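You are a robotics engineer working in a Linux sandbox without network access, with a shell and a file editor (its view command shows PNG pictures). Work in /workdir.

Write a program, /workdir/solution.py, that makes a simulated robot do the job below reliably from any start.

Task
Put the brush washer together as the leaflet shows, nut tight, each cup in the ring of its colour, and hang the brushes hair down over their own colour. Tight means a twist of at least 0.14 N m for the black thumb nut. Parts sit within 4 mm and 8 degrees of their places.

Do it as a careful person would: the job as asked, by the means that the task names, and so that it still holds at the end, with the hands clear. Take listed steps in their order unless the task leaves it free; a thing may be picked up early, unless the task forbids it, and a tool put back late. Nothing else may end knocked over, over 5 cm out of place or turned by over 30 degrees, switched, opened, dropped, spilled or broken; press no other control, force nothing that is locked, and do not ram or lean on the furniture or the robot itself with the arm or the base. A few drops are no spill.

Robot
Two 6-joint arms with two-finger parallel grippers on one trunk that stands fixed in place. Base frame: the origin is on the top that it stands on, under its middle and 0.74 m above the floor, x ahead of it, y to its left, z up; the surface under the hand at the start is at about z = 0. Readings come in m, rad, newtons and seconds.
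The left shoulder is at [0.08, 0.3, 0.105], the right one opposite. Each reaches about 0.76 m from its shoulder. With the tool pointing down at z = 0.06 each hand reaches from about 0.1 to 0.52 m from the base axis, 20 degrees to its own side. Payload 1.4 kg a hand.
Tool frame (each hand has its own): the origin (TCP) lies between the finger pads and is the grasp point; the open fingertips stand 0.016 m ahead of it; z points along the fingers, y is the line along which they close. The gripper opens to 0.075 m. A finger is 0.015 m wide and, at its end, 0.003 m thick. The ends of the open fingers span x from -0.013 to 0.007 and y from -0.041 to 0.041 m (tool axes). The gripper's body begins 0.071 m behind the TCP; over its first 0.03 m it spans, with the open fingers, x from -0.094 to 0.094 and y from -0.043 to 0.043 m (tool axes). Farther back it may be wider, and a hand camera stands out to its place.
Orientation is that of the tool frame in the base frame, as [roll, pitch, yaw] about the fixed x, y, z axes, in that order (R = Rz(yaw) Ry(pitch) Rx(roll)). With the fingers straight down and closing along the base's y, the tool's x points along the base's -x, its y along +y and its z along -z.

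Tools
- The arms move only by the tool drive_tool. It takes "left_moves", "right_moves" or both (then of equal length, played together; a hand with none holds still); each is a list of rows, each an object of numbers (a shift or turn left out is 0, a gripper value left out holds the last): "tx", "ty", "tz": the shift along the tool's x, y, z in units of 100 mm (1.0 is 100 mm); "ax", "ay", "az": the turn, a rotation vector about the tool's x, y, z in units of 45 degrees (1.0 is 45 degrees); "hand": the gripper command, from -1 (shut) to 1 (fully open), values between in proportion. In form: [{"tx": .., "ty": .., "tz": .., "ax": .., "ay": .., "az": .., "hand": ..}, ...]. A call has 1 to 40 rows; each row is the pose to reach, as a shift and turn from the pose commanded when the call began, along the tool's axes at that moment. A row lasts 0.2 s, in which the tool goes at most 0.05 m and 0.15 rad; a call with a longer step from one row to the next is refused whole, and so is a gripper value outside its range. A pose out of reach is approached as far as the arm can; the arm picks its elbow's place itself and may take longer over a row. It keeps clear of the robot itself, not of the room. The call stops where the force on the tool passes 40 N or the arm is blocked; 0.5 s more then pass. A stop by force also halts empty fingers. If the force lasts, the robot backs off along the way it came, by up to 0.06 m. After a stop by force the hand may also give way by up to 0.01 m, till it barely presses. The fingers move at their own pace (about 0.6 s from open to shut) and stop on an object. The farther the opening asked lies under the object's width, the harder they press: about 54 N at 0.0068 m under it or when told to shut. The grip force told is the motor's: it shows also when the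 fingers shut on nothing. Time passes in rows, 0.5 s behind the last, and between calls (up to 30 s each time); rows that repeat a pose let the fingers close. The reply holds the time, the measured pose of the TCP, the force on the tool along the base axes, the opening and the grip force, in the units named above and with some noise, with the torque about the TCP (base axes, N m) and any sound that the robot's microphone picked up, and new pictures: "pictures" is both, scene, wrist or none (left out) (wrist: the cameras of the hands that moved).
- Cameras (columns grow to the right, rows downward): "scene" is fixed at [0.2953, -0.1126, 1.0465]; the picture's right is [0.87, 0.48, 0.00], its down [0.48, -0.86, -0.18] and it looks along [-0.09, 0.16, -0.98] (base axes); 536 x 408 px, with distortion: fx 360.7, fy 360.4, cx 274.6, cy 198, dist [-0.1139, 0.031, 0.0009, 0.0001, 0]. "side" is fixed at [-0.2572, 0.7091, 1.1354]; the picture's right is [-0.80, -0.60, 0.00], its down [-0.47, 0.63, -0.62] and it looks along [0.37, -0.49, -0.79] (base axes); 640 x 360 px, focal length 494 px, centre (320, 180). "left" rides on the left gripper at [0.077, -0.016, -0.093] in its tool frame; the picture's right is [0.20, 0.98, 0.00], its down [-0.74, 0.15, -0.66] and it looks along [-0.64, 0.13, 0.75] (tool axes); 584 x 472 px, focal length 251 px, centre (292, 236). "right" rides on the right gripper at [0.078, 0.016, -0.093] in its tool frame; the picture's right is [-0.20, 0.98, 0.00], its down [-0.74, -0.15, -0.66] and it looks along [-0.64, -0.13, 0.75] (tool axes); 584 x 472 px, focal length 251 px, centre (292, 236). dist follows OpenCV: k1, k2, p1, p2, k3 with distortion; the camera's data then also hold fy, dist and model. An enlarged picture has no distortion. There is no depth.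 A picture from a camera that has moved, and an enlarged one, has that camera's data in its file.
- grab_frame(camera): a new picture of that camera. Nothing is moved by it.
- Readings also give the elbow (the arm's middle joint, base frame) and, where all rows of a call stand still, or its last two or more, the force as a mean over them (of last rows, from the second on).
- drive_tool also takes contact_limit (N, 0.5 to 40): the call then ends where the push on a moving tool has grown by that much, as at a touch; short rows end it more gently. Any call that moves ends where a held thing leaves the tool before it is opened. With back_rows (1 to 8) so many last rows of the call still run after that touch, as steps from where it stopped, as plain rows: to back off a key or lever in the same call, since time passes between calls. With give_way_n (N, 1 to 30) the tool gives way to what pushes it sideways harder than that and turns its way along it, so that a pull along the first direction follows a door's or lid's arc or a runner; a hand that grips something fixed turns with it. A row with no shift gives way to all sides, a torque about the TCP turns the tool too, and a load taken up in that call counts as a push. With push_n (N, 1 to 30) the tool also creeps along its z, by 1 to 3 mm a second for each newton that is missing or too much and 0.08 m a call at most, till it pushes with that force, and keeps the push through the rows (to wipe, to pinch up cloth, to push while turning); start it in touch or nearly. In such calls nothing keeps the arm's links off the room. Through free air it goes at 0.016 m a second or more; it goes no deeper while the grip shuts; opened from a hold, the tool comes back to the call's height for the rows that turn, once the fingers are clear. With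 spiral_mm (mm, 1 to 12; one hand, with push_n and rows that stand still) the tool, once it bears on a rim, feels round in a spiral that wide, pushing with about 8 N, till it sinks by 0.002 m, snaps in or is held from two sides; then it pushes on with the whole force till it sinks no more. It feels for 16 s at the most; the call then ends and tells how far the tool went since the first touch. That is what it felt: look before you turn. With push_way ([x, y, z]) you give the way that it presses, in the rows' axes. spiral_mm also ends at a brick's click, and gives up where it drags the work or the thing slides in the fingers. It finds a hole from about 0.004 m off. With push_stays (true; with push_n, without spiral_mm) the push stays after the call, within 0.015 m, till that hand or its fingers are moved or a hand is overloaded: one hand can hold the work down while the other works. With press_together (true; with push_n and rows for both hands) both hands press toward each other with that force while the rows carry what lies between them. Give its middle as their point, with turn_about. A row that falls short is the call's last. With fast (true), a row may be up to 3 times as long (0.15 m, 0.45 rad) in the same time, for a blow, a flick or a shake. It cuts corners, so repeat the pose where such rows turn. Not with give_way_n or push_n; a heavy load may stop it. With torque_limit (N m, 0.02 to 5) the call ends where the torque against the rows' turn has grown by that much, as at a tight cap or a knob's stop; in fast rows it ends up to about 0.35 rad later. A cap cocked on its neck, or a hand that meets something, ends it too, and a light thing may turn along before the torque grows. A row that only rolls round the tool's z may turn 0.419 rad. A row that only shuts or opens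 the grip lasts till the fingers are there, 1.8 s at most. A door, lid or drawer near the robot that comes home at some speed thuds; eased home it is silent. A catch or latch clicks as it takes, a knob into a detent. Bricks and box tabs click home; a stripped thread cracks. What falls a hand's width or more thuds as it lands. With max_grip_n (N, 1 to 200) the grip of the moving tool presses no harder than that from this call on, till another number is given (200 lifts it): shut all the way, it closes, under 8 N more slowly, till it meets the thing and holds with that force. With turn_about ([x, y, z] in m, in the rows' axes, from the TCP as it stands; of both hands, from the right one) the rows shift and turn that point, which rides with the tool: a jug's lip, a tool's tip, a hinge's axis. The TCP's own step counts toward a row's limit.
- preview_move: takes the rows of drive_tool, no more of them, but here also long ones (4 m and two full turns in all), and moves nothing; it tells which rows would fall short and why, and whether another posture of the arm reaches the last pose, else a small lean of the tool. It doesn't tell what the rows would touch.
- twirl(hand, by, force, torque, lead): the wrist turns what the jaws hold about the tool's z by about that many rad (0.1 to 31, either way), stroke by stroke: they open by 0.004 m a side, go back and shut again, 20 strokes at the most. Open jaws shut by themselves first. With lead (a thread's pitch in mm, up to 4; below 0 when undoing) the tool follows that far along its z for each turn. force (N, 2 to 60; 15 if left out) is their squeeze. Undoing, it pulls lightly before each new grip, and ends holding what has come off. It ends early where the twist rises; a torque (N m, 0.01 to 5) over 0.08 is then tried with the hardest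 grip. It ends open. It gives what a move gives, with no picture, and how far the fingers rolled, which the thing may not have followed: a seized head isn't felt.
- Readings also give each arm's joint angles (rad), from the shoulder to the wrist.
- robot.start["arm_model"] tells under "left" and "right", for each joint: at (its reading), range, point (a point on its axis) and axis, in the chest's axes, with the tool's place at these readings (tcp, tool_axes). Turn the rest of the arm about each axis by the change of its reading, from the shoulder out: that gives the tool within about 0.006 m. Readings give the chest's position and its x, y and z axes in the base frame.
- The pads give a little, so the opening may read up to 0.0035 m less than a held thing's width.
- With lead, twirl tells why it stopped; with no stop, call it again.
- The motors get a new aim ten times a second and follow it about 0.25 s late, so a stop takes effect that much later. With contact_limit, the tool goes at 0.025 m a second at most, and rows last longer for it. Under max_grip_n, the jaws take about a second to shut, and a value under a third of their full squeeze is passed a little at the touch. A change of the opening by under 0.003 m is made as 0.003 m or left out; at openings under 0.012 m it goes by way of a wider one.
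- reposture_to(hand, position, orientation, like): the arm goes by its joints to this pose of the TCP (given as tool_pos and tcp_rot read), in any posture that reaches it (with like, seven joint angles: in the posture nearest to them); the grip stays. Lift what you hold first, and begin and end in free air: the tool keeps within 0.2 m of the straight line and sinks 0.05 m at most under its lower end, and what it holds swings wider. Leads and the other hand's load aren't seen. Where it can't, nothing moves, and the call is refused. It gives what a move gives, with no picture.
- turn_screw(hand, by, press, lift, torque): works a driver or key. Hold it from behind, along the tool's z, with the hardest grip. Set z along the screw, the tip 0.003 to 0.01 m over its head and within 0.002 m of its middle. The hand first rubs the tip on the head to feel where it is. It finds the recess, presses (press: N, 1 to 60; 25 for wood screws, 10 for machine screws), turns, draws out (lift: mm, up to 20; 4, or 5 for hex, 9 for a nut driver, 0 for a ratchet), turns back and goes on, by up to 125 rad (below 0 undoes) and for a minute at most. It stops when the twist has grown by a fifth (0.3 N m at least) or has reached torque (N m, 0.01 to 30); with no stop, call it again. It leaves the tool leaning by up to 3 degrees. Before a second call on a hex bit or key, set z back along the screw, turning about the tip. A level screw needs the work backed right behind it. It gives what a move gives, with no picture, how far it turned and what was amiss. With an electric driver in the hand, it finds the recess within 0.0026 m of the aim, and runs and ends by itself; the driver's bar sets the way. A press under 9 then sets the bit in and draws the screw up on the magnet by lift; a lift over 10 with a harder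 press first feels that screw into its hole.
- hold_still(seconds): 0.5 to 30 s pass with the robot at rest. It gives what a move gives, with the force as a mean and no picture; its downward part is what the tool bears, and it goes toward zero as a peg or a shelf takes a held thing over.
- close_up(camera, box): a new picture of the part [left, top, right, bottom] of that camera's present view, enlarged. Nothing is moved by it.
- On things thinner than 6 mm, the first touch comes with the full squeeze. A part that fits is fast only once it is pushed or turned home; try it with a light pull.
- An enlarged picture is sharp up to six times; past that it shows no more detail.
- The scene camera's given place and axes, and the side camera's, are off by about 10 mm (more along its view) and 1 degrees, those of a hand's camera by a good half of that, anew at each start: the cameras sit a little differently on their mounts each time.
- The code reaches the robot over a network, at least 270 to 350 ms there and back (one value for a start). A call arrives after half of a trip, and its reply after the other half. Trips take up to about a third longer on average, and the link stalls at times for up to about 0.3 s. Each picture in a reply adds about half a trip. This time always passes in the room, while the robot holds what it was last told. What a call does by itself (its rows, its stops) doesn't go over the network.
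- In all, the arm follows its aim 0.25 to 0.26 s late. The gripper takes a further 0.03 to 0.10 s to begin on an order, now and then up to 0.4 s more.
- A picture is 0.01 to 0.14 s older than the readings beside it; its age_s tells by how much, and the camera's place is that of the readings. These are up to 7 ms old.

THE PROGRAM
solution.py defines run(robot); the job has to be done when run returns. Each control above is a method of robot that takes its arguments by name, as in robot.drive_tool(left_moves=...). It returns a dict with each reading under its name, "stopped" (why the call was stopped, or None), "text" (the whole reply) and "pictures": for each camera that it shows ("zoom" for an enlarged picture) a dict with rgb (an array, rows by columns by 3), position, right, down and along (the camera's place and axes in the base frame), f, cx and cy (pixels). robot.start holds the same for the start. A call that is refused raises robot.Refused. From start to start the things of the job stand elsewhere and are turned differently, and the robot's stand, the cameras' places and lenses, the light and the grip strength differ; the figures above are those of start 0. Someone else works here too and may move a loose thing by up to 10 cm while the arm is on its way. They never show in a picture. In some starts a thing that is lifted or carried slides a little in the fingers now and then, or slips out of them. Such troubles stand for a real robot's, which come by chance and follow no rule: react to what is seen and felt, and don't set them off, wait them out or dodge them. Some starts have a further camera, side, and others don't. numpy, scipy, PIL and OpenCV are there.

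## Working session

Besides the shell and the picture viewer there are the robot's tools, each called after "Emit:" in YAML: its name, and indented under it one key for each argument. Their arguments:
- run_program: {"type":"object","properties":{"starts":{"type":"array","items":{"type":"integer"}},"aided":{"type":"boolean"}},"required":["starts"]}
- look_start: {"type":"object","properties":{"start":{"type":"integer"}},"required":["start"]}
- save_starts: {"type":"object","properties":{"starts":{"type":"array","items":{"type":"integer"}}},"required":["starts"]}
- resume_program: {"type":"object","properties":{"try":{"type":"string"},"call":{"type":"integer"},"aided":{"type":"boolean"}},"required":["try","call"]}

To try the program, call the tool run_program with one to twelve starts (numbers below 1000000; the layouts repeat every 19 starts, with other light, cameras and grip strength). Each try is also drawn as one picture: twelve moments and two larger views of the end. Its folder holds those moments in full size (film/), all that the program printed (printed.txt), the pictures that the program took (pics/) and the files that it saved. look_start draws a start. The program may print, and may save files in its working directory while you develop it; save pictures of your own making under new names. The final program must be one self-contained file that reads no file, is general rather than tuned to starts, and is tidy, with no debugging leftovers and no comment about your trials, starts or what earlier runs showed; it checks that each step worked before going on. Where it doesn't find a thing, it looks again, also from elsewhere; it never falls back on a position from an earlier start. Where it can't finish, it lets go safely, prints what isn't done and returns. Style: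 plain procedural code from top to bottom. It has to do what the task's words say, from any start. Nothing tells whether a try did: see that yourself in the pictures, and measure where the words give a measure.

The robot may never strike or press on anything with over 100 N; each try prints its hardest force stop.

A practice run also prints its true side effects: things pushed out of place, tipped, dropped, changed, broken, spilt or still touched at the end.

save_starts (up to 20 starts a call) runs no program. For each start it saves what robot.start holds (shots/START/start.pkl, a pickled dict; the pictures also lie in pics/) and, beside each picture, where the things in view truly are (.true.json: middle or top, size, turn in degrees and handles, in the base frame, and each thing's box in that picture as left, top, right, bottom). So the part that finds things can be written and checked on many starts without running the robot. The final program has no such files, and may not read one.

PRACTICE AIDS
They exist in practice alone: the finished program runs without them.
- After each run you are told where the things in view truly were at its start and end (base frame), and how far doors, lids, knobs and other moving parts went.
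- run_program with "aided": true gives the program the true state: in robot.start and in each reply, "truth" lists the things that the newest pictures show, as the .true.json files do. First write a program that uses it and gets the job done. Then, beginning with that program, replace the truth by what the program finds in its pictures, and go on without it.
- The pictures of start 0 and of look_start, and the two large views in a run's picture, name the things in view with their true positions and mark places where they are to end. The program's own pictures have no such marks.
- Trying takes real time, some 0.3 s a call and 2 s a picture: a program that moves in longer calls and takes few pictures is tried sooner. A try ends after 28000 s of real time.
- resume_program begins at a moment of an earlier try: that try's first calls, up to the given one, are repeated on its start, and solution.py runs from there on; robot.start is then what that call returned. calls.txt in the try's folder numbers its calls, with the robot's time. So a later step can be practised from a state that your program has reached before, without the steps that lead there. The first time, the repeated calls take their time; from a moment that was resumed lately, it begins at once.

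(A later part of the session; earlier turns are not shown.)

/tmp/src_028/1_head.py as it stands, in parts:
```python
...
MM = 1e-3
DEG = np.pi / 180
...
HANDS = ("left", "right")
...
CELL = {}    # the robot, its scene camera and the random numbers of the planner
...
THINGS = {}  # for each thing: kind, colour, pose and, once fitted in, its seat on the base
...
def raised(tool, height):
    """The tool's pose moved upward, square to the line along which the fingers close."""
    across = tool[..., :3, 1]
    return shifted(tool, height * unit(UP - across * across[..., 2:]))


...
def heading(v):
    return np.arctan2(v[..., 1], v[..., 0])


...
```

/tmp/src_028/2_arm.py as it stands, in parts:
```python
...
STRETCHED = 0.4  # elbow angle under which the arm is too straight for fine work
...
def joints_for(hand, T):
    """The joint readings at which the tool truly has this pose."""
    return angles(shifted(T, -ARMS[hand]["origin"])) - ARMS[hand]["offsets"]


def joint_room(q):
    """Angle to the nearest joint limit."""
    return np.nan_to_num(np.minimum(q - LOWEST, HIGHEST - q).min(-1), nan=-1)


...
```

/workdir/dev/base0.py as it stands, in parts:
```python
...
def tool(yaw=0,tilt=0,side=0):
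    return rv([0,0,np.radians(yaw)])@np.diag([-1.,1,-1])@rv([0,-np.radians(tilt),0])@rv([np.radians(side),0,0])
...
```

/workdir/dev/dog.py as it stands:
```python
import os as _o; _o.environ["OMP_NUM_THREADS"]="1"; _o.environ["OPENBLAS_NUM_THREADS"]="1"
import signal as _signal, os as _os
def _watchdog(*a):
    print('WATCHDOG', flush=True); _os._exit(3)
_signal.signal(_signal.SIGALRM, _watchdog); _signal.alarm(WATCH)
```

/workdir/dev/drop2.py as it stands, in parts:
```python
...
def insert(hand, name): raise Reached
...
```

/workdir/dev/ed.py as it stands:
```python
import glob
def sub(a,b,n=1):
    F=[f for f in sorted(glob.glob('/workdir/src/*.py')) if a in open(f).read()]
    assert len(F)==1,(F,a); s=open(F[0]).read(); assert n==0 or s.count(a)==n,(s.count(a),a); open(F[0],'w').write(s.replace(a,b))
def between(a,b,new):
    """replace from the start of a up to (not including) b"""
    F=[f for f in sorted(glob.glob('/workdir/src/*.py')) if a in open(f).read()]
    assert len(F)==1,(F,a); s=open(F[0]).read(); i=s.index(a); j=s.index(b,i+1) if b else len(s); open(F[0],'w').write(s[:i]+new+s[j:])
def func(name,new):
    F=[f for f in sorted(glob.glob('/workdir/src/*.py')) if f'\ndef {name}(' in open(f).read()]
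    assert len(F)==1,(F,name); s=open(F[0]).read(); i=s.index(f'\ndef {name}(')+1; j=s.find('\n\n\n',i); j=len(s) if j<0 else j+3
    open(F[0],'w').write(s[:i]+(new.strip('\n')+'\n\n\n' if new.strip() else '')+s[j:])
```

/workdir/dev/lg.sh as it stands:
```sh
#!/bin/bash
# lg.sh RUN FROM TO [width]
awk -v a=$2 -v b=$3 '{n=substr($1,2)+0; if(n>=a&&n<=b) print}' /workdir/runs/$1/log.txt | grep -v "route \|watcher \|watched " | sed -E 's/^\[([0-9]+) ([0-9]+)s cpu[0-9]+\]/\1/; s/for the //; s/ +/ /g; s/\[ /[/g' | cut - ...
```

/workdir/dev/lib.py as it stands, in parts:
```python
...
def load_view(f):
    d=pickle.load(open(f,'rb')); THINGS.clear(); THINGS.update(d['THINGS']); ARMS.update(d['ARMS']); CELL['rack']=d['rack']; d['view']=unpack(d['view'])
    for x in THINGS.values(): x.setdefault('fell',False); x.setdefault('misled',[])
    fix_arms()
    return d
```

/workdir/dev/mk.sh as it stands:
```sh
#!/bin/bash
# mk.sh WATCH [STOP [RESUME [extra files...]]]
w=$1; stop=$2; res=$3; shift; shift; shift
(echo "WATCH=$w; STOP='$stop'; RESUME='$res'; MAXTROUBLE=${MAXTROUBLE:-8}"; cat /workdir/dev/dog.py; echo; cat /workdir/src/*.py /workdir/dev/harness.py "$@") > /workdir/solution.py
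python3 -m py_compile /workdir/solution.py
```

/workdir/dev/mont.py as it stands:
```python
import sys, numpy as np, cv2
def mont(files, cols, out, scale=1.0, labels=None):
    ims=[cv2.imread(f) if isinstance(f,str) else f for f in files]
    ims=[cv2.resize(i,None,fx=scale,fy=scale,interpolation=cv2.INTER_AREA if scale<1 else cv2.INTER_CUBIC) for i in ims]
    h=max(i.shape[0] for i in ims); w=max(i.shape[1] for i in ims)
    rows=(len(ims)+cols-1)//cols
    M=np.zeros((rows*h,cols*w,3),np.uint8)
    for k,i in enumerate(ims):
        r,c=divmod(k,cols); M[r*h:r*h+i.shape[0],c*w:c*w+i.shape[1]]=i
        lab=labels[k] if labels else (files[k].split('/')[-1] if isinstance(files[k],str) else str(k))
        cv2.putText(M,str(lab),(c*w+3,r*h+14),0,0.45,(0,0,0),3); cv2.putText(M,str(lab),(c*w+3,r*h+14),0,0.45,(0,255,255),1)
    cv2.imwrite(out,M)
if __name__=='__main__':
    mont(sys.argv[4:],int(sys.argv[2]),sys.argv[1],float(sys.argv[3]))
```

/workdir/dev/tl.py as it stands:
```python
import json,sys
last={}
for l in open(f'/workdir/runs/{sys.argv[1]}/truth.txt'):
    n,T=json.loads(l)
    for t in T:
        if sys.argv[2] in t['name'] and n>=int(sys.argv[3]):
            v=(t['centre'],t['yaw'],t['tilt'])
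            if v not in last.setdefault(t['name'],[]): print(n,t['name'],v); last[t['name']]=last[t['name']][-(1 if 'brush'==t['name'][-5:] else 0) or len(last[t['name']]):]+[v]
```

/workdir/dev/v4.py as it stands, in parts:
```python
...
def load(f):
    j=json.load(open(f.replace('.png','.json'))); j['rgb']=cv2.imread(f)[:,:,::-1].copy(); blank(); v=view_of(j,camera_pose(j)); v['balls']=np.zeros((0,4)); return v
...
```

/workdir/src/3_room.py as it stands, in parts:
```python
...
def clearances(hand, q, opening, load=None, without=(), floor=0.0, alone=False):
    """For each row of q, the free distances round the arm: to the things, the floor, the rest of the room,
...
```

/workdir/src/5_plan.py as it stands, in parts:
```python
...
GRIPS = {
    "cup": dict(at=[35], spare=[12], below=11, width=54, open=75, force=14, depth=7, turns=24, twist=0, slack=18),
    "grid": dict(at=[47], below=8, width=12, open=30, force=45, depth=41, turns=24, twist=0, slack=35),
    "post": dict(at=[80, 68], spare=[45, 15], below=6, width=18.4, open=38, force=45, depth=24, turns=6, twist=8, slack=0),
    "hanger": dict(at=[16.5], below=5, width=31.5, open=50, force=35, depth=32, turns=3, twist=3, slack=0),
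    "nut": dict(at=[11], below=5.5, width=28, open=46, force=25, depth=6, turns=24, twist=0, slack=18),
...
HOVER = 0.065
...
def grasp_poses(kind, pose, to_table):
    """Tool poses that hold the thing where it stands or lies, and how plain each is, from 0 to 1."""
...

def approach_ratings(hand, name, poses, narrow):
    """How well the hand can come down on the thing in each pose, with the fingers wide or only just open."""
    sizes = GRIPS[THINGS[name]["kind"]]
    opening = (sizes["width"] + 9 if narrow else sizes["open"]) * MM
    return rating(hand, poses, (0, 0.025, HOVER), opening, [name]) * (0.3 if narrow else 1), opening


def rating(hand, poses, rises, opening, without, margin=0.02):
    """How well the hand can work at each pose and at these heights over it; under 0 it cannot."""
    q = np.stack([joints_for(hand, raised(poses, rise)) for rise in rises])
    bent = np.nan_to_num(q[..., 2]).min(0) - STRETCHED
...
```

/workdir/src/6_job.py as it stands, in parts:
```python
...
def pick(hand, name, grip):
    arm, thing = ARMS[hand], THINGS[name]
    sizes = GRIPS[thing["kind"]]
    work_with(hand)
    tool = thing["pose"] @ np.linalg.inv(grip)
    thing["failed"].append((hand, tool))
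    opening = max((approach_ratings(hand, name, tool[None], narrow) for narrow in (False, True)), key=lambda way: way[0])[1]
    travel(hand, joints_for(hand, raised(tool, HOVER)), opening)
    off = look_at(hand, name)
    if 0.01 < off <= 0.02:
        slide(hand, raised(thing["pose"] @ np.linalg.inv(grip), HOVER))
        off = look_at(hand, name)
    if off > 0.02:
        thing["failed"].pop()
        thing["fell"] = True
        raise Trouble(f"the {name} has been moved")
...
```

```bash
cd /workdir; dev/lg.sh 030_start20 235 370 150 | grep -v MARK; python3 dev/tl.py 030_start20 post 225 | head; ls runs/030_start20/v0[23]*seen* | tr '\n' ' '
```

```text
235 SLIP post [413.8 57.7 68.2]
235 TROUBLE post the post has slipped out of the fingers
251 seen post 0.52 moved [0. 0. 0.] [-0. -0. -0.] err[-2.5 -25.7 10. ] tilt90
253 seen post 0.53 moved [11.7 12.6 -10.5] [1.3 9.9 0.8] err[-1.7 -13.4 0.9] tilt90
253 TROUBLE post the post has been moved
253 TROUBLE post no hand can take the post
266 seen post 0.95 moved [0. 0. 0.] [-0. -0. -0.] err[-3.8 -2.6 0. ] tilt90
266 TROUBLE post no hand can take the post
279 seen post 0.75 moved [0. 0. 0.] [0. -0. -0.] err[-1.7 14.4 2. ] tilt90
279 TROUBLE post no hand can take the post
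292 seen post 0.67 moved [0. 0. 0.] [0. 0. -0.] err[-1.4 13.8 0. ] tilt90
292 TROUBLE post no hand can take the post
307 seen post 0.92 moved [0. 0. 0.] [-0. -0. 0.] err[-2.3 -1.2 0. ] tilt90
307 TROUBLE post no hand can take the post
320 seen post 0.87 moved [0. 0. 0.] [0. -0. 0.] err[-3.4 -0.5 2. ] tilt90
320 TROUBLE post no hand can take the post
333 seen post 0.93 moved [0. 0. 0.] [0. 0. -0.] err[-3.5 -2.7 0. ] tilt90
333 TROUBLE post no hand can take the post
349 seen post 0.92 moved [0. 0. 0.] [0. -0. 0.] err[-11.1 -19.6 0. ] tilt90
352 seen post 0.78 moved [8.2 11.7 0.3] [2.7 0.9 -0.4] err[-1.9 -8. 3.3] tilt90
354 seen post 0.86 moved [0.3 1.7 -0.6] [0. 0.1 -0.1] err[-1.5 -6.3 2.8] tilt90
359 gripped post left 17.30 [1.6 2.1 3. -0.2 0.3 0.1] tilt/lean [-7.7 -0.4]
361 held post 1 0.79 [3.5 -0.7 -0.2 0.1 1.6 -0.2] rel[1.2 -1.9 -0.6] tilt89 mytilt 87.97
361 relay post 0.11 [439.9 95. 8. ] [0. 1. 0.]
365 laid post [-1.1 -0.2 1. -0.4 -0.2 -0.3]
366 clear left 0.50 65.00 [5.5 -2. 30. 30. 109.2 426. 30. 62.9 30. 30. 95.7 424.2]
368 seen post 0.86 moved [-0.8 0.1 1.2] [0.8 -0.1 0.3] err[-1.9 -5.9 2. ] tilt90
368 RESULT post 2 GAVE UP
370 seen first red brush 0.97 moved [-3.7 -4.8 -1. ] [0. 1.5 -0. ] err[-0.3 0.4 -2.2] tilt90
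225 hexagonal post ([0.417, 0.122, 0.008], 180.0, 90)
233 hexagonal post ([0.416, 0.122, 0.008], -180.0, 90)
234 hexagonal post ([0.474, 0.113, 0.009], -3.0, 90)
235 hexagonal post ([0.476, 0.113, 0.008], -3.0, 90)
359 hexagonal post ([0.475, 0.113, 0.008], -3.0, 90)
360 hexagonal post ([0.478, 0.115, 0.072], -3.0, 89)
363 hexagonal post ([0.438, 0.165, 0.069], 1.0, 91)
364 hexagonal post ([0.441, 0.164, 0.021], 1.0, 91)
365 hexagonal post ([0.441, 0.164, 0.008], 2.0, 91)
366 hexagonal post ([0.441, 0.164, 0.008], 1.0, 90)
runs/030_start20/v0203_seen_post.jpg runs/030_start20/v0205_seen_post.jpg runs/030_start20/v0215_seen_post.jpg runs/030_start20/v0217_seen_post.jpg runs/030_start20/v0228_seen_post.jpg runs/030_start20/v0230_seen_post.jpg runs/030_start20/v0251_seen_post.jpg runs/030_start20/v0253_seen_post.jpg runs/030_start20/v0266_seen_post.jpg runs/030_start20/v0279_seen_post.jpg runs/030_start20/v0292_seen_post.jpg runs/030_start20/v0307_seen_post.jpg runs/030_start20/v0320_seen_post.jpg runs/030_start20/v0333_seen_post.jpg runs/030_start20/v0349_seen_post.jpg runs/030_start20/v0352_seen_post.jpg runs/030_start20/v0354_seen_post.jpg runs/030_start20/v0368_seen_post.jpg runs/030_start20/v0370_seen_first_red_brush.jpg runs/030_start20/v0380_seen_first_red_brush.jpg runs/030_start20/v0382_seen_first_red_brush.jpg runs/030_start20/v0384_seen_first_red_brush.jpg runs/030_start20/v0395_seen_second_yellow_brush.jpg 
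```

```bash
cd /workdir; python3 dev/tl.py 030_start20 post 170 | head -12; python3 dev/tl.py 030_start1 post 165 | head; cd dev; export OMP_NUM_THREADS=1; cat > q1.py <<'E'
from lib import *
def dev_note(*a): print(*a)
d=load_view(sys.argv[1]); ck=sorted(glob.glob(sys.argv[1].rsplit('/',1)[0]+'/ck*.pkl'))[0]; c=pickle.load(open(ck,'rb'))[3]; rack=CELL['rack']; CELL.update(c); CELL['rack']=rack
name=d['name']; th=THINGS[name]; kind=th['kind']; P=th['pose']; print(P[:3,3]/MM,P[:3,2],'leaflet',THINGS['leaflet']['pose'][:3,3]/MM,heading(THINGS['leaflet']['pose'][:3,0])/DEG)
poses,plain=grasp_poses(kind,P,True); print(len(poses))
for hand in HANDS:
    q=np.stack([joints_for(hand,raised(poses,r)) for r in (0,.025,HOVER)]); ok=(joint_room(q).min(0)>.02)&(np.nan_to_num(q[...,2]).min(0)>STRETCHED); print(hand,ok.sum())
    if ok.any():
        F=np.min([clearances(hand,r[ok],(GRIPS[kind]['width']+9)*MM,without=[name],alone=True) for r in q],0); o=np.argsort(-F.min(1))[:4]
        for k in o: print('  ',F[k]/MM,(poses[ok][k,:3,3]-P[:3,3])@P[:3,2]/MM,poses[ok][k,:3,2])
E
python3 q1.py /workdir/runs/030_start20/s0266_seen.pkl
```

```text
170 hexagonal post ([0.427, 0.115, 0.008], 91.0, 90)
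175 hexagonal post ([0.426, 0.115, 0.008], 125.0, 90)
176 hexagonal post ([0.436, 0.114, 0.008], 65.0, 90)
185 hexagonal post ([0.433, 0.114, 0.008], -169.0, 90)
186 hexagonal post ([0.396, 0.107, 0.008], -179.0, 90)
194 hexagonal post ([0.395, 0.107, 0.008], -178.0, 90)
195 hexagonal post ([0.394, 0.107, 0.067], -179.0, 90)
197 hexagonal post ([0.426, 0.105, 0.076], -19.0, 91)
198 hexagonal post ([0.424, 0.1, 0.074], -14.0, 91)
199 hexagonal post ([0.423, 0.1, 0.02], -14.0, 90)
200 hexagonal post ([0.423, 0.1, 0.008], -14.0, 90)
208 hexagonal post ([0.421, 0.1, 0.008], -13.0, 90)
165 hexagonal post ([0.44, 0.141, 0.067], 109.0, 89)
166 hexagonal post ([0.44, 0.141, 0.067], 111.0, 89)
167 hexagonal post ([0.44, 0.141, 0.008], -92.0, 90)
176 hexagonal post ([0.436, 0.141, 0.008], 0.0, 90)
177 hexagonal post ([0.456, 0.158, 0.008], 5.0, 90)
178 hexagonal post ([0.456, 0.158, 0.008], 57.0, 90)
186 hexagonal post ([0.452, 0.157, 0.008], 177.0, 90)
187 hexagonal post ([0.453, 0.159, 0.068], -45.0, 89)
189 hexagonal post ([0.451, 0.156, 0.105], 55.0, 100)
190 hexagonal post ([0.399, 0.141, 0.008], 91.0, 90)
[468.23  47.55   8.  ] [0.06 1.   0.  ] leaflet [485.12  -3.61   4.51] -0.9833511064186237
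167
left 97
   [ -3.53   2.62  30.    30.   111.21 415.51] 23.597848358059835 [-0.04 -0.64 -0.77]
   [ -3.64   2.13  30.    30.    83.73 395.1 ] 14.087047633619761 [ 0.01  0.09 -1.  ]
   [ -3.69   2.59  30.    30.   108.24 410.34] 22.469988213739153 [-0.04 -0.57 -0.82]
   [ -3.82   2.55  30.    30.   105.02 404.87] 21.329743855498023 [-0.03 -0.5  -0.87]
right 18
   [ -3.2    2.62  26.95  30.   123.49 372.61] 5.305823786435554 [ 0.04  0.71 -0.71]
   [ -3.28   2.62  30.    30.   117.7  367.7 ] 6.409742309300568 [ 0.04  0.64 -0.77]
   [ -3.44   2.59  30.    30.   110.41 362.86] 7.537914182793051 [ 0.04  0.57 -0.82]
   [ -3.58   2.55  30.    30.    99.54 358.07] 8.678376285435007 [ 0.03  0.5  -0.87]
```

```bash
cd /workdir/runs; python3 ../dev/mont.py /tmp/m.png 3 0.9 030_start20/v0266_seen* 030_start20/v0354_seen* 030_start20/v0251_seen*  $(ls 030_start4/v01*seen_nut* | head -3)
```

```text
(no output)
```

View /tmp/m.png

```text
read_image /tmp/m.png failed: ret.returncode=1, ret.stderr=b'convert: the picture is 4341x2204 pixels; each side may be at most 4096\n'
```

```bash
cd /workdir; cat > /tmp/e.py <<'E'
import sys; sys.path.insert(0,'/workdir/dev')
from ed import *
func('approach_ratings','''def approach_ratings(hand, name, poses, narrow):
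    """How well the hand can come down on the thing in each pose, and its opening for that.

    narrow: the fingers are only just open, and may graze what the thing lies against.
    """
    sizes = GRIPS[THINGS[name]["kind"]]
    if narrow:
        return 0.3 * rating(hand, poses, (0, 0.025, HOVER), sizes["width"] * MM, [name]), (sizes["width"] + 9) * MM
    return rating(hand, poses, (0, 0.025, HOVER), sizes["open"] * MM, [name]), sizes["open"] * MM
''')
sub('''    opening = max((approach_ratings(hand, name, tool[None], narrow) for narrow in (False, True)), key=lambda way: way[0])[1]
''','''    worth, opening = approach_ratings(hand, name, tool[None], False)
    if worth <= 0:
        opening = approach_ratings(hand, name, tool[None], True)[1]
''')
E
python3 /tmp/e.py; rm -rf /tmp/src_031; cp -r src /tmp/src_031; MAXTROUBLE=30 dev/mk.sh 5400 "" ""
```

```text
(no output)
```

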